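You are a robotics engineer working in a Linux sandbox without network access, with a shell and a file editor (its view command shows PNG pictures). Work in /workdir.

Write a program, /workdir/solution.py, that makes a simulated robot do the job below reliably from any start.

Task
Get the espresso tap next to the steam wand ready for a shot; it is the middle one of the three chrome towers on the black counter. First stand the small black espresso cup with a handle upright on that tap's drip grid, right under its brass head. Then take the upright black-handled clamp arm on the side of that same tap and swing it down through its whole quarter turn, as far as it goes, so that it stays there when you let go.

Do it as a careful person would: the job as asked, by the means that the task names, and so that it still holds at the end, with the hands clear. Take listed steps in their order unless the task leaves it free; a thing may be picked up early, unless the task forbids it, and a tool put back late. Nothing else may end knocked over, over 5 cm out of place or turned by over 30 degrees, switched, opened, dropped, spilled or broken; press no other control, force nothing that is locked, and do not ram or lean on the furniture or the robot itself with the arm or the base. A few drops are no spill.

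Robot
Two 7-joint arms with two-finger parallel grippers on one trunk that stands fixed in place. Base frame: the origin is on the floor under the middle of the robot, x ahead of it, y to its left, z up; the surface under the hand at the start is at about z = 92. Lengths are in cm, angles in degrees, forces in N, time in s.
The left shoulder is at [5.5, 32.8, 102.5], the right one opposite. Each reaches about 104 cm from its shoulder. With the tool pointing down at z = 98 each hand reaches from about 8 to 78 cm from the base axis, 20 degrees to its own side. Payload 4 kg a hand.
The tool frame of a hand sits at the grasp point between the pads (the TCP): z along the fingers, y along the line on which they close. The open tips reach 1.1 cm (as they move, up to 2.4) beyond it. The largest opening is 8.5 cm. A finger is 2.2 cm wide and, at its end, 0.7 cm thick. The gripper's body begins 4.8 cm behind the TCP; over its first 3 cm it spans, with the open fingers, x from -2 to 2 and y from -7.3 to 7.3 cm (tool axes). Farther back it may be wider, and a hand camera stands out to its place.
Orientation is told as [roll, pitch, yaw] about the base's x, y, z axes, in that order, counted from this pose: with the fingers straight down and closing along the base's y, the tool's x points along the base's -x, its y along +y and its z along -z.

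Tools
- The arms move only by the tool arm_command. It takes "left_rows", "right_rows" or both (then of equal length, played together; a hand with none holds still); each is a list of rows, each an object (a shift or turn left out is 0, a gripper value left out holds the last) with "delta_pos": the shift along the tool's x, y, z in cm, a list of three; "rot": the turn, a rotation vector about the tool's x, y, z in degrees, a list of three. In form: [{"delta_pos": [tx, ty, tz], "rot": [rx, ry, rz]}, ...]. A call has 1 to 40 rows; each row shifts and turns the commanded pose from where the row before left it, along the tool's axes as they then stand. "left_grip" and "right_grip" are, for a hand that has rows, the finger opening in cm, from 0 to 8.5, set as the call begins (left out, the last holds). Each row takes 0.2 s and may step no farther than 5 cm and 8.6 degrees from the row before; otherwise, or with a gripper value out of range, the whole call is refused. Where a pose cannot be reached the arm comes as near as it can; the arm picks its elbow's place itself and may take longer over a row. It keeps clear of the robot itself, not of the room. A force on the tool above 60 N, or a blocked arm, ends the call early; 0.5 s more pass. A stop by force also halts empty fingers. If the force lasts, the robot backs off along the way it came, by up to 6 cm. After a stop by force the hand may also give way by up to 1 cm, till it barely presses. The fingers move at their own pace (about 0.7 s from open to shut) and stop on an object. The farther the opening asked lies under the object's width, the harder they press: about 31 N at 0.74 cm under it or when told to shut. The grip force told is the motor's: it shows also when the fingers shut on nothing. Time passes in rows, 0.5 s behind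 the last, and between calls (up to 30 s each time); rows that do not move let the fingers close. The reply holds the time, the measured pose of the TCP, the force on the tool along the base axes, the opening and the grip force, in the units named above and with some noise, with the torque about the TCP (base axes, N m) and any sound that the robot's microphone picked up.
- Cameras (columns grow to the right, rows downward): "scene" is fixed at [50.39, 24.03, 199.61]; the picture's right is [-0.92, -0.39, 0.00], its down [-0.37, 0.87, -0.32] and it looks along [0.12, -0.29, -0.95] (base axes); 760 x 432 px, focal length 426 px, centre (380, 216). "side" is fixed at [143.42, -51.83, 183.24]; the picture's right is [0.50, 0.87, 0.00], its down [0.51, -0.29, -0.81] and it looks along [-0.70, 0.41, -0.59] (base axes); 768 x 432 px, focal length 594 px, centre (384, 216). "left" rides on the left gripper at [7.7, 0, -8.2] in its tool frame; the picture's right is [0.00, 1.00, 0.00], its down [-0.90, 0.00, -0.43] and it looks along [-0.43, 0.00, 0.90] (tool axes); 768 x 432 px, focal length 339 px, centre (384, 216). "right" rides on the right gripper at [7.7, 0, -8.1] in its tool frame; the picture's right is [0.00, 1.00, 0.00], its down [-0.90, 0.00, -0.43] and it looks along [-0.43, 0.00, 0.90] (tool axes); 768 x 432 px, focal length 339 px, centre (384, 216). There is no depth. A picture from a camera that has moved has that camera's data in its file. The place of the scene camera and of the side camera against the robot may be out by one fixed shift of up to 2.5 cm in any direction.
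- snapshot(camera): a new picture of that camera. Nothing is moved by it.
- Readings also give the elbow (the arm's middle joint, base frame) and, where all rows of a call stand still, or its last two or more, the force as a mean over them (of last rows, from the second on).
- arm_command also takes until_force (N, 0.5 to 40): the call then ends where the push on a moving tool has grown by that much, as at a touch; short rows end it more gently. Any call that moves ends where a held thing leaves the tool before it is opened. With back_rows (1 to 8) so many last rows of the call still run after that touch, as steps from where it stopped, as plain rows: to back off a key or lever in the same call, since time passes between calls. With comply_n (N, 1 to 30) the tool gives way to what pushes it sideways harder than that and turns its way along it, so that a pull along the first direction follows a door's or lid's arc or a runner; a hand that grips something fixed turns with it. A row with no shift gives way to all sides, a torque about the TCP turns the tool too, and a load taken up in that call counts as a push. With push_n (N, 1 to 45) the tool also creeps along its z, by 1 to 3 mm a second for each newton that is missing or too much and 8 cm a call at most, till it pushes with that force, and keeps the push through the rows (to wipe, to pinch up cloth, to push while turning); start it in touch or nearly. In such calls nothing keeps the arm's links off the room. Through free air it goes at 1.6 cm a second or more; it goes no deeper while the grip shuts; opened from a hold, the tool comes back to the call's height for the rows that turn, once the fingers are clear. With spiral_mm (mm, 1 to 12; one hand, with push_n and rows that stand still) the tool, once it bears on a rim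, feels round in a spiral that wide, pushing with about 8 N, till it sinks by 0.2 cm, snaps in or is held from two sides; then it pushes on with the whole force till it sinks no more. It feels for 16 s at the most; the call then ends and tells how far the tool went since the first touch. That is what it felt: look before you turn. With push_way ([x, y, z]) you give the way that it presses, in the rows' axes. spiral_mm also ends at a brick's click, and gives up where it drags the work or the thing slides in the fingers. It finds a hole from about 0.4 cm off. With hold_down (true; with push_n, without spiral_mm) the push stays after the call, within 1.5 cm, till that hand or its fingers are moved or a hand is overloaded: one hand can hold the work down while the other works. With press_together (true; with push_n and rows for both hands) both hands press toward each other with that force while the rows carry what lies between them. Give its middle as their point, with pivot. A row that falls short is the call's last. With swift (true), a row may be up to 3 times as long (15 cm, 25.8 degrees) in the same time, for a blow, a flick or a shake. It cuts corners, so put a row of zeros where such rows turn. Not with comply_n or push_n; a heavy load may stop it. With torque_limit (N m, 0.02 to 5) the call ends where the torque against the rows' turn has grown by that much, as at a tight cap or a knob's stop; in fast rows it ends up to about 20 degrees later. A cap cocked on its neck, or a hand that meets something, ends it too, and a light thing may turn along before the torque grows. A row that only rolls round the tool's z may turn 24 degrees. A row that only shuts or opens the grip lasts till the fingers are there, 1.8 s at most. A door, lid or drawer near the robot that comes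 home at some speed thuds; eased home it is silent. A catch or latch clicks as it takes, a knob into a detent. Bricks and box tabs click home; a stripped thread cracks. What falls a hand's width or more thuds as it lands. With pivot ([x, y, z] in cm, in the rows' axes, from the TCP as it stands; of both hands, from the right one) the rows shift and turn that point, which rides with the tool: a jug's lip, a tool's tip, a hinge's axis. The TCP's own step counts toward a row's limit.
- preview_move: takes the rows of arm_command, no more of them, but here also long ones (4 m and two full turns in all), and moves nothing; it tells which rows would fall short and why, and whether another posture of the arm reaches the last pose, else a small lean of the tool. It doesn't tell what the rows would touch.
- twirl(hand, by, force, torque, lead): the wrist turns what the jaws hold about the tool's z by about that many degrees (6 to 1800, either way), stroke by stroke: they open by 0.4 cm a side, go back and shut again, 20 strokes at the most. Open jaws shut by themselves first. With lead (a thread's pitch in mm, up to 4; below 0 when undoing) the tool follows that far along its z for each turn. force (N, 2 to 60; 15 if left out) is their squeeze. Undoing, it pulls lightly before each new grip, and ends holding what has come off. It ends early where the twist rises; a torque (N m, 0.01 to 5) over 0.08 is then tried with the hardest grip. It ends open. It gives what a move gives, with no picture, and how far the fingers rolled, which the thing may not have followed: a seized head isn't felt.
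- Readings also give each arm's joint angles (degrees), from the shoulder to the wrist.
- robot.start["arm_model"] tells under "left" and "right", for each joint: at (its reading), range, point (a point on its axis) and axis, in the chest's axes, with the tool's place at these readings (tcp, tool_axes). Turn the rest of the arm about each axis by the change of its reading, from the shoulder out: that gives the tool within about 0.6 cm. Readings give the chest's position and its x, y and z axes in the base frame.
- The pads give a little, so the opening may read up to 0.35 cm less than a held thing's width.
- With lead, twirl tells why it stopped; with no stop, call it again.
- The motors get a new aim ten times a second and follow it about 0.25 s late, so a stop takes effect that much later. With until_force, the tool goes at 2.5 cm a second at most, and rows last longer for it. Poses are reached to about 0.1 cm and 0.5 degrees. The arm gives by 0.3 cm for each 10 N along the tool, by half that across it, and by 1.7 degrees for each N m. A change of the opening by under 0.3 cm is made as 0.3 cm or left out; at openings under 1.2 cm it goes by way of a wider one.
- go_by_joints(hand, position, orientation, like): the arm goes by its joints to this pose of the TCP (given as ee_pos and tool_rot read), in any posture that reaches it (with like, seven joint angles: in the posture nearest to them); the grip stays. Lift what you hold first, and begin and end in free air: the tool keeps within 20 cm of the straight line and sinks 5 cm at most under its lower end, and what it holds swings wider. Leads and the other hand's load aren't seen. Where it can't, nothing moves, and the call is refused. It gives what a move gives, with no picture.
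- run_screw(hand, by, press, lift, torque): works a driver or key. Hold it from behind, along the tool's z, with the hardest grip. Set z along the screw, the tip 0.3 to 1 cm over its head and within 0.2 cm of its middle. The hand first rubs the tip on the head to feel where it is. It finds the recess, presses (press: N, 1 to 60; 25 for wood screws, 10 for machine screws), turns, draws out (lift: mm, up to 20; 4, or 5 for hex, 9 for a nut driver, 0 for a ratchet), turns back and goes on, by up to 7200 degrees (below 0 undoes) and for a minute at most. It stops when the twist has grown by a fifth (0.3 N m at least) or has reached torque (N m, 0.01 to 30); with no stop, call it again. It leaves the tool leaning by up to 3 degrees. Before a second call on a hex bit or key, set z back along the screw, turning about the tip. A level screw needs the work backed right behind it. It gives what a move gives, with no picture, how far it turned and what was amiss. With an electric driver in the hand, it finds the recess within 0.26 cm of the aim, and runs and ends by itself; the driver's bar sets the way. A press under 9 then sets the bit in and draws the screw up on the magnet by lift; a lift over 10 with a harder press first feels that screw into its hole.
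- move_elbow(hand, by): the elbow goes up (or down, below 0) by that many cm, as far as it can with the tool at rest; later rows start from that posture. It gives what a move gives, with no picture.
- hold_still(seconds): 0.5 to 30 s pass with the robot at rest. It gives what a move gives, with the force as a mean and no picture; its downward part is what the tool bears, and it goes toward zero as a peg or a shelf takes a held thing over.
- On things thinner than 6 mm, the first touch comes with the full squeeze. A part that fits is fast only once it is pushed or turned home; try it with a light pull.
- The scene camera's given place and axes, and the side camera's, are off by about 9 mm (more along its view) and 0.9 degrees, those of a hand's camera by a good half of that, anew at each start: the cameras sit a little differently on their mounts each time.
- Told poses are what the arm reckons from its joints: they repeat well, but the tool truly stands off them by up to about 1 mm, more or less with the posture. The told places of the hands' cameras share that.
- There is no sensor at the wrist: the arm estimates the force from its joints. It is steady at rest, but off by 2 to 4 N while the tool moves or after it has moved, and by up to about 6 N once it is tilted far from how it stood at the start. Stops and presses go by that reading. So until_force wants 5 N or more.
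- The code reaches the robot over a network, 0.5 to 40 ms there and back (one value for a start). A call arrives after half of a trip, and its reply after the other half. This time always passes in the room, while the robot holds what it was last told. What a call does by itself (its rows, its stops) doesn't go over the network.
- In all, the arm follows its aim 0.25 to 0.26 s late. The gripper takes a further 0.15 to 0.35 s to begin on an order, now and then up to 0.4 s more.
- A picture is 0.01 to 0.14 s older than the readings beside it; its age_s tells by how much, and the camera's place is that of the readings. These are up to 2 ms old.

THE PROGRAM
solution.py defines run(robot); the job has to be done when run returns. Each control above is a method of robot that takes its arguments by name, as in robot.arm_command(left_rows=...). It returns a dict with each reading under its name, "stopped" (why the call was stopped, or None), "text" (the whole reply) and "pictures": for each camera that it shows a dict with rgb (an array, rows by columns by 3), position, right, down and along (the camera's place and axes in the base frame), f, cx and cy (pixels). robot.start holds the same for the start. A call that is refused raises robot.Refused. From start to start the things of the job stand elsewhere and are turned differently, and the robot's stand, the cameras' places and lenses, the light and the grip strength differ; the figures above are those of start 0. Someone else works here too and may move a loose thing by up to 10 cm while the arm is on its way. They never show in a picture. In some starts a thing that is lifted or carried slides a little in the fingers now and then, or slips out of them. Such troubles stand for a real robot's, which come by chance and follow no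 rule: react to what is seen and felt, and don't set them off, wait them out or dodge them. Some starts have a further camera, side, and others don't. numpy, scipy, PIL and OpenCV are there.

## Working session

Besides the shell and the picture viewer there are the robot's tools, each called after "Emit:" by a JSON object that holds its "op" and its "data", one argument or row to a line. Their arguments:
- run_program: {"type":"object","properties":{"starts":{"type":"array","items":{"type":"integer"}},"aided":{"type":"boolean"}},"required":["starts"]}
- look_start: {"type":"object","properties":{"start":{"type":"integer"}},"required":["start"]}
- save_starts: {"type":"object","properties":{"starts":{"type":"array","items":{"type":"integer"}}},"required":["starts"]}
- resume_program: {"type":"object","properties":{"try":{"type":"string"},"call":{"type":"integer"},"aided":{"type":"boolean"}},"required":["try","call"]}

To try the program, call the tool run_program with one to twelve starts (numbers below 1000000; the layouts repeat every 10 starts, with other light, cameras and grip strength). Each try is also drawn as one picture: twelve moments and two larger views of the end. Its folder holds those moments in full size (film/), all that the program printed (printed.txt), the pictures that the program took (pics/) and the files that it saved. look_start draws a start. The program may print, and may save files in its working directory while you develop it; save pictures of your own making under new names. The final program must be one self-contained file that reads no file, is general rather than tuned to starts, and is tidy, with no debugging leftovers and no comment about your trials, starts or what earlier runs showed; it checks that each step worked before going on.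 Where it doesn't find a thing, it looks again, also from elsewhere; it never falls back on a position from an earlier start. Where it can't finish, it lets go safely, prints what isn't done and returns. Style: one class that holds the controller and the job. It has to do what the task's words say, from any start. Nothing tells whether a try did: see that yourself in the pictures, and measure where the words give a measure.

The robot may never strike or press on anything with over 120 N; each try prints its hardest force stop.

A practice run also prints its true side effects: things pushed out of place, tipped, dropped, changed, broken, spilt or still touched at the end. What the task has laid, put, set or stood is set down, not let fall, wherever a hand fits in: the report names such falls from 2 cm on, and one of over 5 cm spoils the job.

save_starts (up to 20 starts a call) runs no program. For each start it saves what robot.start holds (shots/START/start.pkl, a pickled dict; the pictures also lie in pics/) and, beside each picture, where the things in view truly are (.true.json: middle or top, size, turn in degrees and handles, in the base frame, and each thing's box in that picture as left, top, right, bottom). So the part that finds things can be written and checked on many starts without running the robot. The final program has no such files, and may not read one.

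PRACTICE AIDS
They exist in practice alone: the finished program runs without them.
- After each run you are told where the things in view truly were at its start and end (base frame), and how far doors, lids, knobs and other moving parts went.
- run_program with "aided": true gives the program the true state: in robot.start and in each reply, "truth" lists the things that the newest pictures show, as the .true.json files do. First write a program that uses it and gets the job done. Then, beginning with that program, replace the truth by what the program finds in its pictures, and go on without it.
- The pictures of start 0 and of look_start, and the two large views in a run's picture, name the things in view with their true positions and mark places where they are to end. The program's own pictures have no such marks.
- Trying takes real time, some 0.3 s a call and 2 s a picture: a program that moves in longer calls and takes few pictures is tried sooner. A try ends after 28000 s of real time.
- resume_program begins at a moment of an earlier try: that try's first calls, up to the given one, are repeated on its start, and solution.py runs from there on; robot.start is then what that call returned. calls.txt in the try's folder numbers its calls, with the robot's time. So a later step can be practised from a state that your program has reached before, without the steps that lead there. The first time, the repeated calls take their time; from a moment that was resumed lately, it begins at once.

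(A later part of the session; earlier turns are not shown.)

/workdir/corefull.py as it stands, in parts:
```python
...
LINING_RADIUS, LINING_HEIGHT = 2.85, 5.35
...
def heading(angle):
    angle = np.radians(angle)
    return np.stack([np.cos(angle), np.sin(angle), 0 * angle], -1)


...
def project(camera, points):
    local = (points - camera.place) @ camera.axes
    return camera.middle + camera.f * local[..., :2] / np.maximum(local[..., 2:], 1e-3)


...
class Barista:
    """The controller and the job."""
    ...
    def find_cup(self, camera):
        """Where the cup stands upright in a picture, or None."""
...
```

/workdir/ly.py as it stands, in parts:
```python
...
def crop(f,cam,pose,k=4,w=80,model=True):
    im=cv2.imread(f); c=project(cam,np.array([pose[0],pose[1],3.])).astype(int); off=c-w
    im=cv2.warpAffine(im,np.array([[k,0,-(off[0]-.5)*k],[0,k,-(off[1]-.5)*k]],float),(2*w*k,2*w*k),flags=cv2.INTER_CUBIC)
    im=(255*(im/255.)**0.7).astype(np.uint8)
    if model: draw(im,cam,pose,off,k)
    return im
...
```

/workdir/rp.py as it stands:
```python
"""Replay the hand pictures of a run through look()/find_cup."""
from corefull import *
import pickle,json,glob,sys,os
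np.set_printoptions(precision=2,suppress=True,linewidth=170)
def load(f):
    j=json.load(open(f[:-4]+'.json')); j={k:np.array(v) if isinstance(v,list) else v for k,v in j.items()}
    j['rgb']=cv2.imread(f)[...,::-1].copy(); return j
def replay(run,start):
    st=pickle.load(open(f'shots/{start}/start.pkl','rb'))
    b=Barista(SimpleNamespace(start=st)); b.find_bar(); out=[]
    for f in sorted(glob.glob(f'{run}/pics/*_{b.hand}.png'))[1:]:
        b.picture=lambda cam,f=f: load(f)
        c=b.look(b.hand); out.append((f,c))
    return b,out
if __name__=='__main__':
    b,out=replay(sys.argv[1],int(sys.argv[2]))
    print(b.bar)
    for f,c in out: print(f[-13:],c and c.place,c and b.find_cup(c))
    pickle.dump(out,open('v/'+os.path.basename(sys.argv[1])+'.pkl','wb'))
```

```bash
cd /workdir && sed -n 420,790p solution.py
```

```text
        return None

    def transfers(self, hand, cup, upright):
        """Ways to bring a cup that lies on its side to a free spot, upright or still lying."""
        solids, middle = self.loose_solids(cup=False), cup.place + (0, 0, LYING_MIDDLE)
        parts = [(middle + turn("z", cup.facing) @ part[:3], part[3]) for part in LYING_BALLS]
        sideways = sorted(product((-1, 0, 1), range(-32, 33, 8), (35, 28, 22, 50, 15, 10)),
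                          key=lambda hold: 14 * hold[0] + abs(hold[1]))
        holds = [(cup.facing, 0, 108), (cup.facing, 0, 120)] if upright else [
            (yaw, short, dip) for short, skew, dip in sideways
            for yaw in wrap(cup.facing + skew + np.arange(0, 360, 90)) if abs(yaw) < 70]
        for yaw, short, dip in holds:
            height = 3.3 if upright else max(2.9, 5.6 - 0.15 * dip)
            grasp = shifted((cup.place + (0, 0, height) - short * heading(yaw), aim(yaw, dip)), 1)
            come = [shifted(grasp, 8, 1), grasp]
            if self.hand_gaps(route(come), OPEN, solids).min() < 0.3:
                continue
            starts = self.rehearse(hand, self.postures(hand, come[0]), route(come))
            load = [(*(part - grasp[0]) @ grasp[1], radius) for part, radius in parts]

            def gap(poses):
                return min(0.8, self.hand_gaps(route(poses), 6.5, solids, load).min())

            back = max(0, cup.place[0] + 15)
            leave = max(([shifted(grasp, up=lift), (grasp[0] + (-back, -back * slant, lift), grasp[1])]
                         for lift, slant in product((LIFT, 3.3), (0, 0.4, -0.4, 0.9))), key=gap)
            for spot, facing in product(FREE_SPOTS, (0, 30, -30, 60)) if len(starts) and gap(leave) > 0.3 else ():
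                level, lean = (CUP_HEIGHT / 2, dip - LYING_TILT) if upright else (height, dip)
                goal = shifted(((*spot, level) - short * heading(facing), aim(facing, lean)), 1)
                carry = leave + [shifted(goal, up=1.6)]
                if gap(carry) > 0.3:
                    able = self.rehearse(hand, starts, route(come + carry + [goal, shifted(goal, 8, 1)], 2.5, 5))
                    if len(able):
                        yield SimpleNamespace(grasp=grasp, carry=carry, postures=able, lowest=goal[0][2] - 1,
                                              result=noted_cup(spot, cup.facing + facing - yaw))

    def plan_righting(self, hand, cup):
        """How this arm can stand a lying cup up, or else lay it down where it can."""
        def righting(lying):
            return next(self.transfers(hand, lying, True), None)

        return righting(cup) or next((way for way in self.transfers(hand, cup, False) if righting(way.result)), None)

    @staticmethod
    def lever_pose(angle, yaw, dip, follow):
        """The pose that holds the clamp arm at this angle; the hand follows a share of its turn."""
        along = lever_axis(angle)
        fingers = turn("y", -follow * angle) @ aim(yaw, dip)[:, 2]
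        closing = unit(np.cross(fingers, along))
        return LEVER_PIVOT + LEVER_HOLD * along - 0.7 * fingers, np.c_[np.cross(closing, fingers), closing, fingers]

    def plan_lever(self, hand):
        """How this arm can hold the clamp arm through its swing, turning with it as far as it can."""
        solids = self.loose_solids(lever=False)
        for follow, yaw, dip in product((0.7, 0.55, 0.4, 0.2), (25, 35, 18), (40, 30, 50, 20)):
            swing = [self.lever_pose(a, yaw, dip, follow) for a in np.linspace(self.lever_angle, LEVER_TRAVEL + 5, 16)]
            come, leave = [shifted(swing[0], 9), swing[0]], [swing[-1], shifted(swing[-1], 9)]
            if min(self.hand_gaps(route(poses), opening, solids).min()
                   for poses, opening in ((come, 4.5), (swing, 1.5), (leave, 3.5))) > 0.8:
                able = self.rehearse(hand, self.postures(hand, come[0]), route(come + swing + leave, 2.5, 7))
                if len(able):
                    return SimpleNamespace(hold=(yaw, dip, follow), postures=able)
        return None

    # ---- Seeing ----

    def camera(self, picture, correction=np.zeros(6), bar=None):
        """A picture's camera in the bar frame, shifted and turned by a correction in its own axes."""
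        bar = self.bar if bar is None else bar
        back = turn("z", -bar[3])
        axes = back @ np.column_stack([picture["right"], picture["down"], picture["along"]])
        if "grey" not in picture:
            picture["grey"] = picture["rgb"].astype(np.float32).mean(2)
        return SimpleNamespace(
            place=back @ (picture["position"] - bar[:3]) + axes @ correction[:3],
            axes=axes @ Rotation.from_rotvec(correction[3:], degrees=True).as_matrix(),
            f=picture["f"], middle=np.array([picture["cx"], picture["cy"]]), grey=picture["grey"])

    def spot_bar(self, picture):
        """Rough place of the bar from the three ribbed patches of its drip grids, with a score."""
        cell = RIB_PITCH / 6
        points = sheet((70, 0), (50, 125), cell)
        image, seen = sample(self.camera(picture, bar=np.array([0, 0, GRID_HEIGHT, 0])), points)
        ribbed = cv2.blur(ribs(image, cell, 0.06) * seen, (6, 6))
        ribbed = np.minimum(ribbed, np.minimum(np.roll(ribbed, 6, 1), np.roll(ribbed, -6, 1)))
        ribbed = np.clip(5 * ribbed[::4, ::4], 0, 1).astype(np.float32)
        ribbed[::8, ::8] += 0.1  # keeps the correlation defined where the picture is blank
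        window, best = sheet((-2, 6), (24, 42), 4 * cell), (0, None)
        for yaw in range(-20, 21, 2):
            x, y, _ = np.moveaxis(window @ turn("z", yaw), -1, 0)
            patches = sum((abs(x - gx) < 7.8) & (abs(y - gy) < 5.6) for gx, gy in GRIDS).astype(np.float32)
            _, score, _, (j, i) = cv2.minMaxLoc(cv2.matchTemplate(ribbed, patches, cv2.TM_CCOEFF_NORMED))
            if score > best[0]:
                best = score, np.r_[(points[4 * i, 4 * j] - window[0, 0])[:2], GRID_HEIGHT, yaw]
        return best

    @staticmethod
    def match_grid(camera, middle, half, reach, offset=(0, 0, 0), whole=False):
        """How far a patch of the grid pattern appears from its place, and how well it fits."""
        cell = RIB_PITCH / 12
        points, margin = sheet(middle, half, cell), round(reach / cell)
        wanted = sum(grid_pattern(points + (a, b, 0)) for a, b in product((-cell / 4, cell / 4), repeat=2)) / 4
        wanted = cv2.GaussianBlur(wanted, (0, 0), 1.3)
        wide = sheet(middle, cell * (np.array(points.shape[:2]) // 2 + margin), cell)
        image, seen = sample(camera, wide + offset)
        if seen[margin:-margin, margin:-margin].mean() < (0.5 if whole else 0.99):
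            return np.zeros(3), 0.0
        if whole:
            image, wanted = ribs(image, cell, 0.12), ribs(wanted, cell, 0.12)
            image[::8, ::8] += 0.1
        fit = cv2.matchTemplate(image, wanted, cv2.TM_CCOEFF_NORMED)
        _, score, _, (j, i) = cv2.minMaxLoc(fit)
        if not (0 < i < 2 * margin and 0 < j < 2 * margin):
            return np.zeros(3), 0.0
        di, dj = ((a - c) / (2 * (a - 2 * b + c) - 1e-9) for a, b, c in (fit[i - 1:i + 2, j], fit[i, j - 1:j + 2]))
        return np.array([i + di - margin, j + dj - margin, 0]) * cell + offset, score

    def grid_marks(self, camera, grids=GRIDS, offset=(0, 0, 0)):
        """Points of the drip grids, the pixels at which they are seen, and how well all of them fit."""
        marks = SimpleNamespace(points=[], pixels=[], score=0.0)
        for grid, dx, dy in product(grids, (-7, 0, 7), (-5, 0, 5)):
            point = np.array([grid[0] + dx, grid[1] + dy, 0])
            shift, fit = self.match_grid(camera, point[:2], (2.0, 2.2), 0.5, offset)
            if fit > 0.7:
                marks.points.append(point)
                marks.pixels.append(project(camera, point + shift))
                marks.score += fit - 0.6
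        return marks

    def adjust(self, hand, picture, marks):
        """Fit the bar's place, both cameras' mounts and each view's own small error to old and new marks."""
        new = SimpleNamespace(hand=hand, picture=picture, own=np.zeros(6), **vars(marks))
        views = self.views[:3] + self.views[3:][-5:] + [new]

        def unpack(values):
            return values[:4], dict(zip(HANDS, values[4:16].reshape(2, 6))), values[16:].reshape(-1, 6)

        def errors(values):
            bar, mounts, own = unpack(values)
            seen = [project(self.camera(view.picture, mounts[view.hand] + extra, bar), view.points) - view.pixels
                    for view, extra in zip(views, own)]
            return np.concatenate([(bar[2:3] - GRID_HEIGHT) / 0.2, values[4:16] / 0.6, values[16:] / 0.1,
                                   np.concatenate(seen).ravel() / 0.3])

        guess = np.concatenate([self.bar, *self.mounts.values(), *(view.own for view in views)])
        fit = least_squares(errors, guess, loss="soft_l1", f_scale=2.0, max_nfev=25, ftol=1e-4)
        bar, mounts, own = unpack(fit.x)
        pixel_error = 0.3 * np.sqrt(np.mean(fit.fun[-2 * len(marks.points):] ** 2))
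        return SimpleNamespace(
            bar=bar, mounts=mounts, views=views, own=own, camera=self.camera(picture, mounts[hand] + own[-1], bar),
            sound=pixel_error < 0.8 and abs(mounts[hand]).max() < 3 and abs(own[-1]).max() < 0.5)

    def first_guesses(self, hand, picture):
        """Cameras that fit one grid each; a partly covered grid may match some ribs too far."""
        def matches(camera):
            return [self.match_grid(camera, grid, (9.5, 8.5), 4 if self.views else 8, whole=True) for grid in GRIDS]

        changes = product((0, -0.7, 0.7, -1.4, 1.4), (0,) if self.views else np.arange(-6, 6.1, 1.5))
        camera = max((self.camera(picture, self.mounts[hand], self.bar + (0, 0, *change)) for change in changes),
                     key=lambda tried: sum(score for _, score in matches(tried)))
        for grid, (offset, score) in zip(GRIDS, matches(camera)):
            marks = self.grid_marks(camera, [grid], offset)
            if score > 0.35 and len(marks.points) > 3:
                yield self.adjust(hand, picture, marks).camera

    def picture(self, camera):
        return dict(self.robot.snapshot(camera=camera)["pictures"][camera])

    def look(self, hand):
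        """Take a picture and refine bar and mount by the grids in it; gives its true camera, if known."""
        picture = self.picture(hand)
        known = sum(view.hand == hand for view in self.views)
        camera = self.camera(picture, self.mounts[hand]) if known else None
        guesses = [camera] if known else []
        guesses += self.first_guesses(hand, picture) if known < 3 else []
        marks = max(map(self.grid_marks, guesses), key=lambda found: found.score, default=None)
        if marks and len(marks.points) > (3 if known > 2 else 8):
            fit = self.adjust(hand, picture, marks)
            if fit.sound:
                camera, self.bar, self.mounts = fit.camera, fit.bar, fit.mounts
                self.views.append(fit.views[-1])
                for view, own in zip(fit.views, fit.own):
                    view.own = own
        return camera

    @staticmethod
    def fit_lining(camera, guess):
        """How well the cup's white inside fits near a guess (0 if not at all), and its middle in space.

        The rim may slope a little, as it does when the cup stands across the edge of a grid.
        """
        def errors(values):
            centre, normal = np.r_[values[:2], middle[2]] - camera.place, np.r_[-values[3:], 1]
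            edge = sights * (centre @ normal) / (sights @ normal)[:, None]
            return np.r_[np.linalg.norm(edge - centre, axis=1) - values[2], np.repeat(values[3:], 5)]

        rays, radii = heading(np.arange(0, 360, 6.0)), np.arange(1.8, 4.0, 0.04)
        middle, radius, slope = np.array(guess, float), LINING_RADIUS, np.zeros(2)
        for width in (0.8, 0.35):
            image, seen = sample(camera, middle + rays[:, None] * radii[:, None])
            drop = -np.gradient(cv2.GaussianBlur(image, (9, 1), 1.5), axis=1) * (abs(radii - radius) < width)
            sharp = seen.all(1) & (drop.max(1) > 0.02 * np.median(image[:, 0]))
            if sharp.sum() < 30:
                return 0, None
            sights = (middle + rays * radii[drop.argmax(1), None])[sharp] - camera.place
            fit = least_squares(errors, [*middle[:2], radius, *slope], loss="cauchy", f_scale=0.06)
            middle[:2], radius, slope = fit.x[:2], fit.x[2], fit.x[3:]
            rays[:, 2] = rays[:, :2] @ slope
        on_circle = (abs(fit.fun[:len(sights)]) < 0.15).sum()
        if on_circle < 34 or not 2.2 < radius < 3.6 or np.linalg.norm(slope) > 0.2:
            return 0, None
        middle = camera.place + (middle - camera.place) * LINING_RADIUS / radius
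        toward = np.degrees(np.arctan2(*(camera.place - middle)[1::-1]))
        inside, _ = sample(camera, middle + rays[:, None] * np.linspace(0.3, 2.3, 6)[:, None])
        wall, _ = sample(camera, middle + 2.9 * heading(toward + np.linspace(-50, 50, 11))[:, None]
                         - np.outer((1, 1.6, 2.2, 2.8), (0, 0, 1)))
        white = np.median(inside)
        if np.median(wall) > (0.75 if on_circle > 44 else 0.42) * white or np.percentile(inside, 15) < 0.65 * white:
            return 0, None
        return on_circle, middle

    def find_cup(self, camera):
        """Where the cup stands upright in a picture, or None."""
        points = sheet((-10, 17), (26, 34), 0.15, LINING_HEIGHT)
        image, seen = sample(camera, points)
        shade = np.log(image + 15)
        radius = np.linalg.norm(sheet((0, 0), (3.4, 3.4), 0.15), axis=-1)

        def mean(values, mask):
            return cv2.filter2D(values.astype(np.float32), -1, mask / mask.sum())

        inside = mean(shade, radius < 2.5)
        spread = np.sqrt((mean(shade ** 2, radius < 2.5) - inside ** 2).clip(0))
        score = (inside - mean(shade, (radius > 3) & (radius < 3.4)) - spread) * (mean(seen, radius < 3.4) > 0.9)
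        best, place = 0, None
        for _ in range(14):
            _, peak, _, (j, i) = cv2.minMaxLoc(score)
            score[max(0, i - 15):i + 15, max(0, j - 15):j + 15] = 0
            fit, middle = self.fit_lining(camera, points[i, j]) if peak > 0.1 else (0, None)
            if fit > best:
                scale = (camera.place[2] - LINING_HEIGHT) / (camera.place[2] - middle[2])
                foot = (camera.place + (middle - camera.place) * scale) * (1, 1, 0)
                if 0.94 < scale < 1.08 and self.gap(foot[None, None] + (0, 0, 1), 0.5)[0] > 0:
                    best, place = fit, foot
        return place

    @staticmethod
    def handle_votes(camera, place):
        """For each direction, how well the picture's edges run along a handle that points there."""
        line = CubicSpline(np.linspace(0, 1, len(HANDLE_LINE)), HANDLE_LINE)(np.linspace(0, 1, 25))
        tube = place + heading(DIRECTIONS)[:, None] * line[:, :1] + line[:, 1:] * (0, 0, 1)
        sight = (tube - place)[..., None, :] + unit(camera.place - tube)[..., None, :] * np.arange(0.2, 9, 0.3)[:, None]
        body = np.interp(sight[..., 2], (0, 2, CUP_HEIGHT), (2.1, 2.8, CUP_RADIUS), right=0)
        visible = (np.hypot(sight[..., 0], sight[..., 1]) > body).all(-1)
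        scale = camera.f / np.linalg.norm(place + (0, 0, 3) - camera.place)
        slopes = np.gradient(scale * cv2.GaussianBlur(np.log(camera.grey + 20), (0, 0), max(0.6, 0.05 * scale)))
        pixels = project(camera, tube) - 0.5
        steps = np.gradient(pixels, axis=1)
        along = unit(steps)
        across = along[..., ::-1] * (1, -1)
        fit = 0
        for side in (-1, 1):
            spots = (pixels + side * scale * np.linspace(0.1, 0.45, 4)[:, None, None, None] * across).astype(np.float32)
            slope = np.array([np.dstack([cv2.remap(s.astype(np.float32), spot, None, cv2.INTER_LINEAR)
                                         for s in slopes[::-1]]) for spot in spots])
            crosswise, lengthwise = (((slope * way).sum(-1) ** 2).mean(0) for way in (across, along))
            fit = fit + (crosswise - lengthwise) / (crosswise + lengthwise + 0.06) / 2
        return ((fit - 0.4) * np.linalg.norm(steps, axis=-1) / scale * visible).sum(1)

    def watch_cup(self, hand):
        """Take a picture and note the cup's place and the signs of its handle; True if it is seen."""
        camera = self.look(hand)
        place = None if camera is None else self.find_cup(camera)
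        if place is None:
            self.misses += [camera] if camera else []
            return False
        votes = self.handle_votes(camera, place)
        if self.cup is not None and np.linalg.norm(place - self.cup.place) < 0.7:
            votes = votes + self.cup.votes
        self.cup = noted_cup(place, votes=votes)
        return True

    @staticmethod
    def sharp_edges(camera, place):
        """A picture's lone sharp edges, each as the cosine and sine of twice its direction."""
        scale = camera.f / np.linalg.norm(camera.place - place)
        down, right = np.gradient(cv2.GaussianBlur(np.log(camera.grey + 20), (0, 0), 1))
        edges = np.dstack([down ** 2 - right ** 2, -2 * down * right]) / (down ** 2 + right ** 2 + 1.5e-4)[..., None]
        return cv2.GaussianBlur(edges, (0, 0), 0.08 * scale) - cv2.GaussianBlur(edges, (0, 0), 0.5 * scale)

    @staticmethod
    def outline_fit(camera, edges, poses):
        """For lying cups at poses (x, y, facing), how well edges run along the outline and the near end."""
        axes = turn("z", poses[:, 2:]) @ turn("y", LYING_TILT)
        feet = poses * (1, 1, 0) + (0, 0, LYING_MIDDLE) - CUP_HEIGHT / 2 * axes[..., 2]

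        def pixels(points):
            return (project(camera, feet[:, None] + points @ axes.swapaxes(1, 2)) - 0.5).astype(np.float32)

        ring = heading(np.linspace(0, 360, 17))
        wall = pixels(np.vstack([radius * ring + (0, 0, height) for height, radius in CUP_WALL]))
        outline = np.take_along_axis(wall, (ring[:, :2] @ wall.swapaxes(1, 2)).argmax(2)[..., None], 1)
        x, y, z = ((camera.place - feet)[:, None] @ axes).T.swapaxes(1, 2)
        height, radius = CUP_WALL[np.where(z > CUP_HEIGHT / 2, -1, 0)].T.swapaxes(1, 2)[..., None]
        end = pixels(radius * heading(np.degrees(np.arctan2(y, x)) + np.linspace(-75, 75, 7)) + height * (0, 0, 1))
        fit = 0
        for line, weight in ((outline, 0.75), (end, 0.25)):
            steps = np.diff(line, axis=1)
            found = sum(cv2.remap(edges, (line[:, :-1] + share * steps).clip(-9, 9999), None, cv2.INTER_LINEAR)
                        for share in (0.17, 0.5, 0.83)) / 3
            steps, found = steps @ (1, 1j) + 1e-6, found @ (1, -1j)
            fit = fit + weight * (found * steps ** 2 / abs(steps)).real.sum(1) / abs(steps).sum(1)
        return fit

    def find_lying(self, cameras, near):
        """The cup on its side near a place, as it fits the pictures of these cameras best, or None."""
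        views = [(camera, self.sharp_edges(camera, near)) for camera in cameras]

        def fit(poses):
            return np.mean([self.outline_fit(*view, poses) for view in views], 0)

        def refine(pose):
            for step in (0.2, 0.2, 0.1, 0.1, 0.05):
                nearby = pose + np.array(list(product((0, -step, step), repeat=3))) * (1, 1, 25)
                pose = nearby[fit(nearby).argmax()]
            return pose

        places = sheet(near[:2], (14, 14), 0.4).reshape(-1, 3)
        places = places[self.gap(places[:, None] + (0, 0, LYING_MIDDLE), 1.0) > 0]
        poses = np.array([places + (0, 0, facing) for facing in range(0, 360, 15)])
        poses = np.array([refine(facing_alike[fit(facing_alike).argmax()]) for facing_alike in poses])
        best = poses[fit(poses).argmax()]
        return noted_cup(best, best[2]) if fit(best[None])[0] > 0.19 else None

    def find_tamper(self):
        """Where its brown handle is seen, narrow the solids of the tamper and the portafilter before it."""
        points, count = sheet((-2, 55), (24, 4), 0.5), 0
        for view in self.views:
            camera, rgb = self.camera(view.picture, self.mounts[view.hand]), view.picture["rgb"]
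            rgb = cv2.GaussianBlur(rgb / rgb.mean((0, 1)), (0, 0), 1)
            tint = (rgb[..., :2] - rgb[..., 1:]) / (rgb[..., :2] + rgb[..., 1:] + 0.2)
            camera.grey = (abs(tint - TAMPER_TINT).max(2) < 0.065).astype(np.float32)
            count = count + np.min([sample(camera, points + (0, 0, z))[0] for z in (2.5, 4, 5.5, 7)], 0)
        if count.max() > 0.9:
            xs = points[count > count.max() - 0.5, 0]
            self.solids[-2, 1], self.solids[-1, :2] = xs.max() - 7, (xs.min() - 3.5, xs.max() + 4.5)

    def held_foot(self, hand):
        place, axes = self.pose(hand)
        return place + axes @ self.seat

    def cup_slide(self, hand, last):
        """How far the held cup is off its seat in the fingers: as last if hidden, None if not there."""
        due = self.held_foot(hand) + (0, 0, LINING_HEIGHT)
        fit, middle = self.fit_lining(self.camera(self.picture(hand), self.mounts[hand]), due)
        if fit:
            return middle - due
        return last if self.hidden(hand, self.held_foot(hand)) else None

    @staticmethod
    def find_lever(camera):
        """How far the clamp arm is swung down, by the even disc at its end; None if that isn't seen."""
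        rings = heading(np.arange(0, 360, 10.0))[:, None] * np.array([0.25, 0.5, 0.68, 0.98])[:, None]
        best, found = 2.0, None
        for angle, aside in product(np.arange(-3, LEVER_TRAVEL + 4), np.linspace(-0.3, 0.3, 7)):
            disc = LEVER_PIVOT + (rings + (0, aside, LEVER_LENGTH)) @ turn("y", LEVER_LEAN - angle).T
            image, seen = sample(camera, disc)
            shade = np.log(image + 20)
            rim = np.sqrt(abs(shade[:, 3] - shade[:, 2]).clip(0, 0.3)).mean() ** 2
            score = rim / (shade[:, :3].std() + 0.03)
            if score > best and seen.all():
```

```bash
cd /workdir && sed -n 790,1132p solution.py
```

```text
            if score > best and seen.all():
                best, found = score, angle
        return found

    def watch_lever(self, hand):
        """Take a picture and note the clamp arm's angle; True if it is seen."""
        camera = self.look(hand)
        angle = None if camera is None else self.find_lever(camera)
        if angle is not None:
            self.lever_angle = angle
        return angle is not None

    # ---- Moving ----

    def follow(self, hand, poses, step=1.5, swing=3.0, start=None, **options):
        """Move the tool straight through poses; True if it got to the last without being stopped."""
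        places, axes = route([start or self.pose(hand)] + list(poses), step, swing)
        rows = [{"delta_pos": ((p1 - p0) @ r0).tolist(),
                 "rot": Rotation.from_matrix(r0.T @ r1).as_rotvec(degrees=True).tolist()}
                for p0, p1, r0, r1 in zip(places, places[1:], axes, axes[1:])]
        for first in range(0, len(rows), 40):
            self.readings = self.robot.arm_command(**{f"{hand}_rows": rows[first:first + 40]}, **options)
            if self.readings["stopped"]:
                return False
        return np.linalg.norm(self.pose(hand)[0] - places[-1]) < 0.8

    def grip(self, hand, opening):
        if abs(self.opening(hand) - opening) > 0.3:
            self.readings = self.robot.arm_command(**{f"{hand}_rows": [{}] * 4, f"{hand}_grip": opening})

    def posture_gaps(self, hand, postures):
        """For each posture, the least distance of hand and arm from everything else."""
        tool = self.forward(hand, postures)[:2]
        return np.minimum(self.hand_gaps(tool, self.opening(hand), self.loose_solids()), self.arm_gaps(hand, postures))

    def free_between(self, hand, a, b, margin):
        """Whether the arm keeps its distance, or gains it, while its joints turn evenly from a to b."""
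        turned = np.linspace(0, abs(b - a).max(), int(abs(b - a).max() / 4) + 3)
        gaps = self.posture_gaps(hand, np.linspace(a, b, len(turned)))
        wanted = np.minimum(gaps[0] + turned / 25, gaps[-1] + turned[::-1] / 25)
        return (gaps > wanted.clip(1.0, margin) - 0.6).all()

    def stops_between(self, hand, start, goal, margin):
        """The postures through which the joints can turn freely from start to goal, or None."""
        if self.free_between(hand, start, goal, margin):
            return [goal]
        raised = [(start + goal) / 2 + (0, -lean, 0, fold, 0, 0, 0) for lean, fold in product((10, 20, 35), (0, 12))]
        drawn_in = [(base, lean, 0, elbow, 0, wrist, 0) for base, lean, elbow, wrist in product(
            (goal[0], goal[0] / 2, 0), (15, -10), (100, 125), (-30, 25, 65))]
        nearby = [end + np.random.default_rng(0).normal(0, spread, (40, 7))
                  for end, spread in product((start, goal), (10, 25))]
        low, high = self.arms[hand].limits
        vias = np.vstack([raised, drawn_in, *nearby]).clip(low + 5, high - 5)
        vias = vias[(vias[:, 3] > 20) & (self.posture_gaps(hand, vias) > margin)]
        trees = [[start]], [[goal]]
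        for via in sorted(vias, key=lambda via: np.linalg.norm(via - start) + np.linalg.norm(via - goal)):
            paths = []
            for tree in trees:
                nearest = min(tree, key=lambda path: np.linalg.norm(path[-1] - via))
                path = next((path + [via] for path in (tree[0], nearest)
                             if self.free_between(hand, path[-1], via, margin)), None)
                if path:
                    tree.append(path)
                    paths.append(path)
            if len(paths) == 2:
                return paths[0][1:] + paths[1][-2::-1]
        return None

    def travel(self, hand, goals, margin=4.0):
        """Go by the joints to the first of these postures that has a free way; True if there."""
        for goal in goals:
            stops = self.stops_between(hand, self.joints(hand), goal, margin)
            if stops and all(self.swing_joints(hand, stop) for stop in stops):
                self.readings = self.robot.hold_still(seconds=0.5)
                return True
        return False

    def swing_joints(self, hand, goal):
        """Turn the joints to a posture in hops short enough to keep to the way that was checked."""
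        now = self.joints(hand)
        hops = np.linspace(now, goal, int(abs(goal - now).max() / 45) + 2)[1:]
        to_base = turn("z", self.bar[3])
        for posture, place, axes in zip(hops, *self.forward(hand, hops)[:2]):
            try:
                self.readings = self.robot.go_by_joints(
                    hand=hand, position=(to_base @ place + self.bar[:3]).tolist(), like=posture.tolist(),
                    orientation=Rotation.from_matrix(to_base @ axes @ DOWN).as_euler("xyz", degrees=True).tolist())
            except self.robot.Refused:
                return False
            if self.readings["stopped"]:
                return False
        return True

    def view_from(self, hand, target, yaw, distance, margin=3.0):
        """Bring the hand's camera to see a place on the counter from about this direction."""
        for off, farther, height in product((0, 8, -8), (0, 4, -3, 8), (10, 14, 18)):
            pose = np.array([*target[:2], height]) - (distance + farther) * heading(yaw + off), aim(yaw + off, 10)
            if self.hand_gaps((pose[0][None], pose[1][None]), OPEN, self.loose_solids())[0] > margin:
                postures = self.postures(hand, pose)
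                if len(postures) and self.travel(hand, postures[self.arm_gaps(hand, postures) > margin][:2], margin):
                    return True
        return False

    def back_off(self, hand):
        """Let go and, if the hand is close to something, draw it back by the freest way."""
        if self.seat is not None:
            self.set_down(hand)
        self.grip(hand, OPEN)
        pose = self.pose(hand)

        def freedom(way):
            path = route([pose] + way)
            gap = self.hand_gaps(path, OPEN, self.loose_solids(cup=False))[2:].min()
            return gap > 0, len(self.rehearse(hand, self.joints(hand)[None], path)), min(0.4, gap)

        if self.hand_gaps(route([pose]), OPEN, self.loose_solids())[0] < 2.5:
            ways = [self.approach(pose)[1::-1]] + [[shifted(pose, *way)] for way in ((9, 0), (3, 7), (6, 0), (0, 10))]
            self.follow(hand, max(ways, key=freedom), 1.0)

    # ---- The job ----

    def find_bar(self):
        """Find the bar roughly in a view from afar and choose the arm for it."""
        pictures = self.readings["pictures"]
        for attempt in range(4):
            score, bar = max((self.spot_bar(dict(picture)) for picture in pictures.values()), key=lambda spot: spot[0])
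            if score > 0.45:
                self.bar = bar
                self.hand = HANDS[int(bar[1] < 14)]
                return
            for hand in HANDS if attempt < 2 else ():
                place, axes = self.pose(hand)
                self.follow(hand, [(place + (0, 0, 2), turn("y", -15) @ axes)], until_force=10)
            pictures = {name: self.picture(name) for name in pictures}
        raise Unfinished("the espresso bar was not found")

    def survey(self, hand):
        """Look at the drip grids from three sides, which tells where bar and camera really are."""
        for yaw, y in ((15, 18), (-15, 18), (45, 18), (0, 0), (-15, 0), (45, 0), (0, 18), (30, 18), (60, 18)):
            known = sum(view.hand == hand for view in self.views)
            if known < 3 and self.view_from(hand, (-2, y), yaw, 26, margin=4 if self.views else 7):
                self.watch_cup(hand)
        if not any(view.hand == hand for view in self.views):
            raise Unfinished("the drip grids were not recognised")

    def locate_cup(self):
        """Look at the cup from close by; where it isn't seen, from elsewhere; if it lies, stand it up."""
        for tries_left in range(6, -1, -1):
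            last = np.array([*GRIDS[0], 0]) if self.cup is None else self.cup.place
            views = [(last, yaw, 15) for yaw in (25, 0, 55, -25)]
            views += [((-8, y), yaw, 20) for yaw, y in product((20, -15, 45), (30, 0, 15))]
            self.misses = []
            if any(self.view_from(self.hand, *view) and self.watch_cup(self.hand) for view in views):
                return
            lying = self.find_lying(self.misses[:4], last) if tries_left and self.misses else None
            if lying is None:
                raise Unfinished("the cup was not found standing upright")
            self.right_cup(lying)

    def right_cup(self, lying):
        """Stand the lying cup up or, where there is no room for that, lay it down where there is."""
        def holding():
            return self.readings[f"{hand}_finger_force"] > 5

        self.cup = lying
        self.find_tamper()
        plan, hand = self.plan_for_either_arm(lambda arm: self.plan_righting(arm, lying)), self.hand
        if plan is None:
            raise Unfinished("the cup lies on its side where it can't be taken")
        self.grip(hand, OPEN)
        if not self.travel(hand, plan.postures) or self.watch_cup(hand):
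            return
        if self.follow(hand, [plan.grasp], 0.5, until_force=10):
            self.grip(hand, 4.2)
        for pose in plan.carry:
            if not (holding() and self.follow(hand, [pose], 0.5, until_force=10)):
                break
        if holding():
            pose = self.pose(hand)
            self.follow(hand, [shifted(pose, up=plan.lowest - pose[0][2])], 0.12, until_force=5)
        self.grip(hand, OPEN)
        self.cup = noted_cup(self.pose(hand)[0])
        self.follow(hand, [shifted(self.pose(hand), 8, 1)], 1.0)

    def holds_cup(self, hand):
        return 5.7 < self.opening(hand) < 6.8

    def take_cup(self, hand, yaw, hold, leeway):
        """Close in on the cup with a look at each step, unless it has moved; True if it is then lifted."""
        expected = self.cup.place
        self.grip(hand, OPEN)
        for step in range(5):
            seen = self.watch_cup(hand)
            pose, approach = self.pose(hand), self.approach(self.cup_pose(self.cup.place, yaw, *hold))
            left = np.linalg.norm(approach[2][0] - pose[0])
            if left < 0.35 and (seen or step and self.hidden(hand, self.cup.place)):
                self.grip(hand, 4.5)
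                if not self.holds_cup(hand):
                    return False
                self.seat = (self.cup.place - pose[0]) @ pose[1] * (1, 0, 1)
                return self.follow(hand, [shifted(pose, up=0.6 * LIFT)], 0.3)
            goal = approach[1 if left > 9 else 2]
            if not seen or np.linalg.norm(self.cup.place - expected) > leeway:
                return False
            if self.hand_gaps(route([pose, goal]), OPEN)[1:].min() < 0.25:
                return False
            if not self.follow(hand, [goal], 0.5, until_force=10):
                return False
        return False

    def set_down(self, hand):
        """Lower the held cup till it stands, and let go."""
        foot = self.held_foot(hand)
        if self.opening(hand) > 4.8:
            self.follow(hand, [shifted(self.pose(hand), up=-foot[2] - 0.6)], 0.12, until_force=5)
        self.grip(hand, OPEN)
        self.seat, self.cup = None, noted_cup(foot)

    def carry_cup(self, hand, plan):
        """Carry the cup in short legs with a look after each; where it slides, take it anew."""
        slide = np.zeros(3)
        for place, axes in list(zip(*route(plan.carry, 2.8, 12)))[1:]:
            if not self.follow(hand, [(place, axes)], 0.5, until_force=10):
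                return
            slide = self.cup_slide(hand, slide)
            if slide is None or np.linalg.norm(slide) > 0.7 or not self.holds_cup(hand):
                slide = np.zeros(3)
                self.set_down(hand)
                if not self.take_cup(hand, np.degrees(np.arctan2(axes[1, 2], axes[0, 2])), plan.hold, 2.5):
                    return
        place, axes = self.pose(hand)
        miss = (self.held_foot(hand) + slide) * (1, 1, 0)
        path = route([(place, axes), (place - miss, axes)])
        if 0.2 < np.linalg.norm(miss) < 1.5 and self.hand_gaps(path, self.opening(hand)).min() > 0.4:
            self.follow(hand, [(place - miss, axes)], 0.3, until_force=10)

    def plan_for_either_arm(self, planner):
        """A plan for the arm in use or else, once that is parked, for the other one."""
        plan, other = planner(self.hand), HANDS[self.hand == "left"]
        if plan is None and planner(other) and self.travel(self.hand, [self.arms[self.hand].at]):
            self.hand = other
            self.survey(other)
            plan = planner(other)
        return plan

    def stand_cup(self, tolerance=0.7):
        """Bring the cup under the head, planning anew whenever it is not where it should be."""
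        self.locate_cup()
        for limit in np.linspace(tolerance, UNDER_HEAD, 10):
            if np.linalg.norm(self.cup.place) < limit:
                return
            plan, hand = self.plan_for_either_arm(self.plan_cup), self.hand
            if plan is None:
                break
            if self.travel(hand, plan.postures) and self.take_cup(hand, plan.yaw, plan.hold, 1.0):
                self.carry_cup(hand, plan)
            self.back_off(hand)
            if not self.watch_cup(hand):
                self.locate_cup()
        if np.linalg.norm(self.cup.place) > UNDER_HEAD:
            raise Unfinished("the cup could not be brought under the head")

    def holds_lever(self, hand):
        return 1.0 < self.opening(hand) < 2.4

    def felt_angle(self, hand):
        """How far the clamp arm is swung down, by the place of the fingers that hold it."""
        place, axes = self.pose(hand)
        x, _, z = place + 0.7 * axes[:, 2] - LEVER_PIVOT
        return LEVER_LEAN - np.degrees(np.arctan2(x, z))

    def take_lever(self, hand, hold):
        """Go in on the clamp arm, a little below where it should stand, and shut; True if it is there."""
        if not self.follow(hand, [self.lever_pose(self.lever_angle + 2, *hold)], 0.5, until_force=10):
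            return False
        self.grip(hand, 0)
        return self.holds_lever(hand)

    def pull_lever(self, hand, hold):
        """Swing the held clamp arm down till it follows no farther; True if that is at its stop."""
        asked, at_stop = self.lever_angle, False
        while asked < LEVER_TRAVEL + 25 and not at_stop:
            before = self.felt_angle(hand)
            step = max(4.0, min(20.0, LEVER_TRAVEL - 6 - before))
            arc = [self.lever_pose(angle, *hold) for angle in np.linspace(asked, asked + step, 4)]
            self.follow(hand, arc[1:], 0.4, start=arc[0])
            asked += step
            if self.readings["stopped"] or not self.holds_lever(hand):
                return False
            self.lever_angle = self.felt_angle(hand)
            at_stop = self.lever_angle > LEVER_TRAVEL - 4 and self.felt_angle(hand) - before < 0.35 * step
        eased = self.lever_pose(self.felt_angle(hand) + 1, *hold)
        self.follow(hand, [eased], 0.4, start=self.lever_pose(asked, *hold))
        return at_stop

    def release_lever(self, hand):
        """Open the fingers and draw them straight off the clamp arm."""
        self.grip(hand, 3.8)
        self.follow(hand, [shifted(self.pose(hand), 9)], 1.0)

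    def locate_lever(self, hand, hold):
        """Look at the clamp arm; where it isn't seen, from other places along its swing."""
        views = [shifted(self.lever_pose(angle, *hold), 12) for angle in (75, 40, 5)]
        return self.watch_lever(hand) or any(
            self.travel(hand, self.postures(hand, view)) and self.watch_lever(hand) for view in views)

    def swing_lever(self):
        """Swing the clamp arm down to its stop, let go, and see or else feel that it has stayed there."""
        for _ in range(5):
            plan, hand = self.plan_for_either_arm(self.plan_lever), self.hand
            if plan is None:
                raise Unfinished("the clamp arm is out of reach")
            expected = self.lever_angle
            self.grip(hand, 4.5)
            if not self.travel(hand, plan.postures) or self.watch_lever(hand) and abs(self.lever_angle - expected) > 5:
                continue
            at_stop = self.take_lever(hand, plan.hold) and self.pull_lever(hand, plan.hold)
            self.release_lever(hand)
            stays_at = self.lever_angle if self.locate_lever(hand, plan.hold) else expected
            if at_stop and stays_at > LEVER_TRAVEL - 4:
                return
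        raise Unfinished("the clamp arm could not be swung down to its stop")

    def work(self):
        """Do the job; where it can't be finished, let go and tell what is left."""
        steps = [(self.stand_cup, "standing the cup under the head"),
                 (self.swing_lever, "swinging the clamp arm down"),
                 (lambda: self.stand_cup(UNDER_HEAD), "making sure that the cup still stands there")]
        try:
            self.find_bar()
            self.survey(self.hand)
            while steps:
                steps[0][0]()
                del steps[0]
            print("Done: the cup stands under the head and the clamp arm is down.")
        except (Unfinished, self.robot.Refused) as trouble:
            if self.hand:
                self.back_off(self.hand)
            print(f"Not done: {'; '.join(name for _, name in steps)}. Reason: {trouble}.")


def run(robot):
    Barista(robot).work()
```

```bash
cd /workdir && export OMP_NUM_THREADS=1 OPENBLAS_NUM_THREADS=1 && awk 'length>120{print FILENAME": "FNR}' solution.py; python3 - <<'E'
import ast,re
src=open('solution.py').read()
t=ast.parse(src)
names=set()
for n in ast.walk(t):
    if isinstance(n,(ast.FunctionDef,ast.ClassDef)): names.add(n.name)
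    if isinstance(n,ast.Name) and isinstance(n.ctx,ast.Store): names.add(n.id)
    if isinstance(n,ast.arg): names.add(n.arg)
    if isinstance(n,ast.alias): names.add((n.asname or n.name).split('.')[0])
for n in sorted(names):
    if len(re.findall(r'\b'+n+r'\b',src))<2: print('once:',n)
E
python3 -m pyflakes solution.py 2>&1 | head; cat cf3.py; timeout 500 python3 cf3.py 'runs/01[4-5]*' | tail -20
```

```text
once: __init__
python3.13: No module named pyflakes
from rp import *
import corefull_prev as old, time
st=SimpleNamespace(start=pickle.load(open('shots/0/start.pkl','rb'))); b=Barista(st); o=old.Barista(st)
stats=dict(both=0,old=0,new=0,none=0); D=[]; E=[]; tn=to=0
for r in sorted(glob.glob(sys.argv[1])):
    if not os.path.exists(r+'/views.pkl'): continue
    for i,v in enumerate(pickle.load(open(r+'/views.pkl','rb'))):
        c=v['cam']; c.grey=c.grey.astype(np.float32)
        t=time.time(); p=o.find_cup(c); to+=time.time()-t; t=time.time(); q=b.find_cup(c); tn+=time.time()-t
        T=[t for t in v['truth'] or [] if t['name']=='espresso cup']
        true=(np.array(T[0]['centre'])-v['bar'][:3]-1.3*heading(T[0]['yaw']))*(1,1,0) if T else None
        k='both' if p is not None and q is not None else 'old' if p is not None else 'new' if q is not None else 'none'; stats[k]+=1
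        if k=='both':
            D.append(np.linalg.norm(p-q))
            if T and T[0]['tilt']<2: E.append((np.linalg.norm(p-true),np.linalg.norm(q-true)))
        if k in('old','new') or k=='both' and D[-1]>0.3: print(r[5:],i,k,p if p is None else p[:2],q if q is None else q[:2],T and (true[:2],T[0]['tilt']))
print(stats,'diff',np.percentile(D,[50,90,99]),'err',E and np.percentile(E,[50,90,99],axis=0).T,'%.0f %.0f'%(to,tn))
014_start31 2 new None [ 0.84 37.96] []
014_start35 2 new None [ 2.05 32.75] []
015_start36 0 new None [-4.53 27.87] []
015_start41 1 new None [ 0.92 38.12] []
015_start42 16 new None [4.47 2.68] []
015_start43 1 new None [-4.06 36.34] []
{'both': 169, 'old': 0, 'new': 6, 'none': 25} diff [0.05 0.17 0.27] err [] 21 30
```

```bash
cd /workdir && export OMP_NUM_THREADS=1 OPENBLAS_NUM_THREADS=1 && cat > cf4.py <<'E'
from rp import *
from PIL import Image, ImageDraw
st=SimpleNamespace(start=pickle.load(open('shots/0/start.pkl','rb'))); b=Barista(st)
items=[a.split(':') for a in sys.argv[1:]]
ims=[]
for r,i in items:
    v=pickle.load(open('runs/'+r+'/views.pkl','rb'))[int(i)]
    c=v['cam']; c.grey=c.grey.astype(np.float32)
    q=b.find_cup(c)
    im=Image.fromarray(c.grey.clip(0,255).astype(np.uint8)).convert('RGB'); d=ImageDraw.Draw(im)
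    if q is not None:
        for p in project(c,q+(0,0,LINING_HEIGHT)+LINING_RADIUS*heading(np.arange(0,360,20.))): d.ellipse([p[0]-1,p[1]-1,p[0]+1,p[1]+1],fill='red')
        m=project(c,q+(0,0,3)); im=im.crop((int(m[0]-110),int(m[1]-90),int(m[0]+110),int(m[1]+90))).resize((440,360))
    ImageDraw.Draw(im).text((3,3),r+':'+i,fill='yellow'); ims.append(im)
W=Image.new('RGB',(440*4,360*((len(ims)+3)//4)))
for k,im in enumerate(ims): W.paste(im,(440*(k%4),360*(k//4)))
W.save('v/cf4.png')
E
python3 cf4.py 014_start31:2 014_start35:2 015_start36:0 015_start41:1 015_start42:16 015_start43:1 020_start3:4
```

```text
(no output)
```

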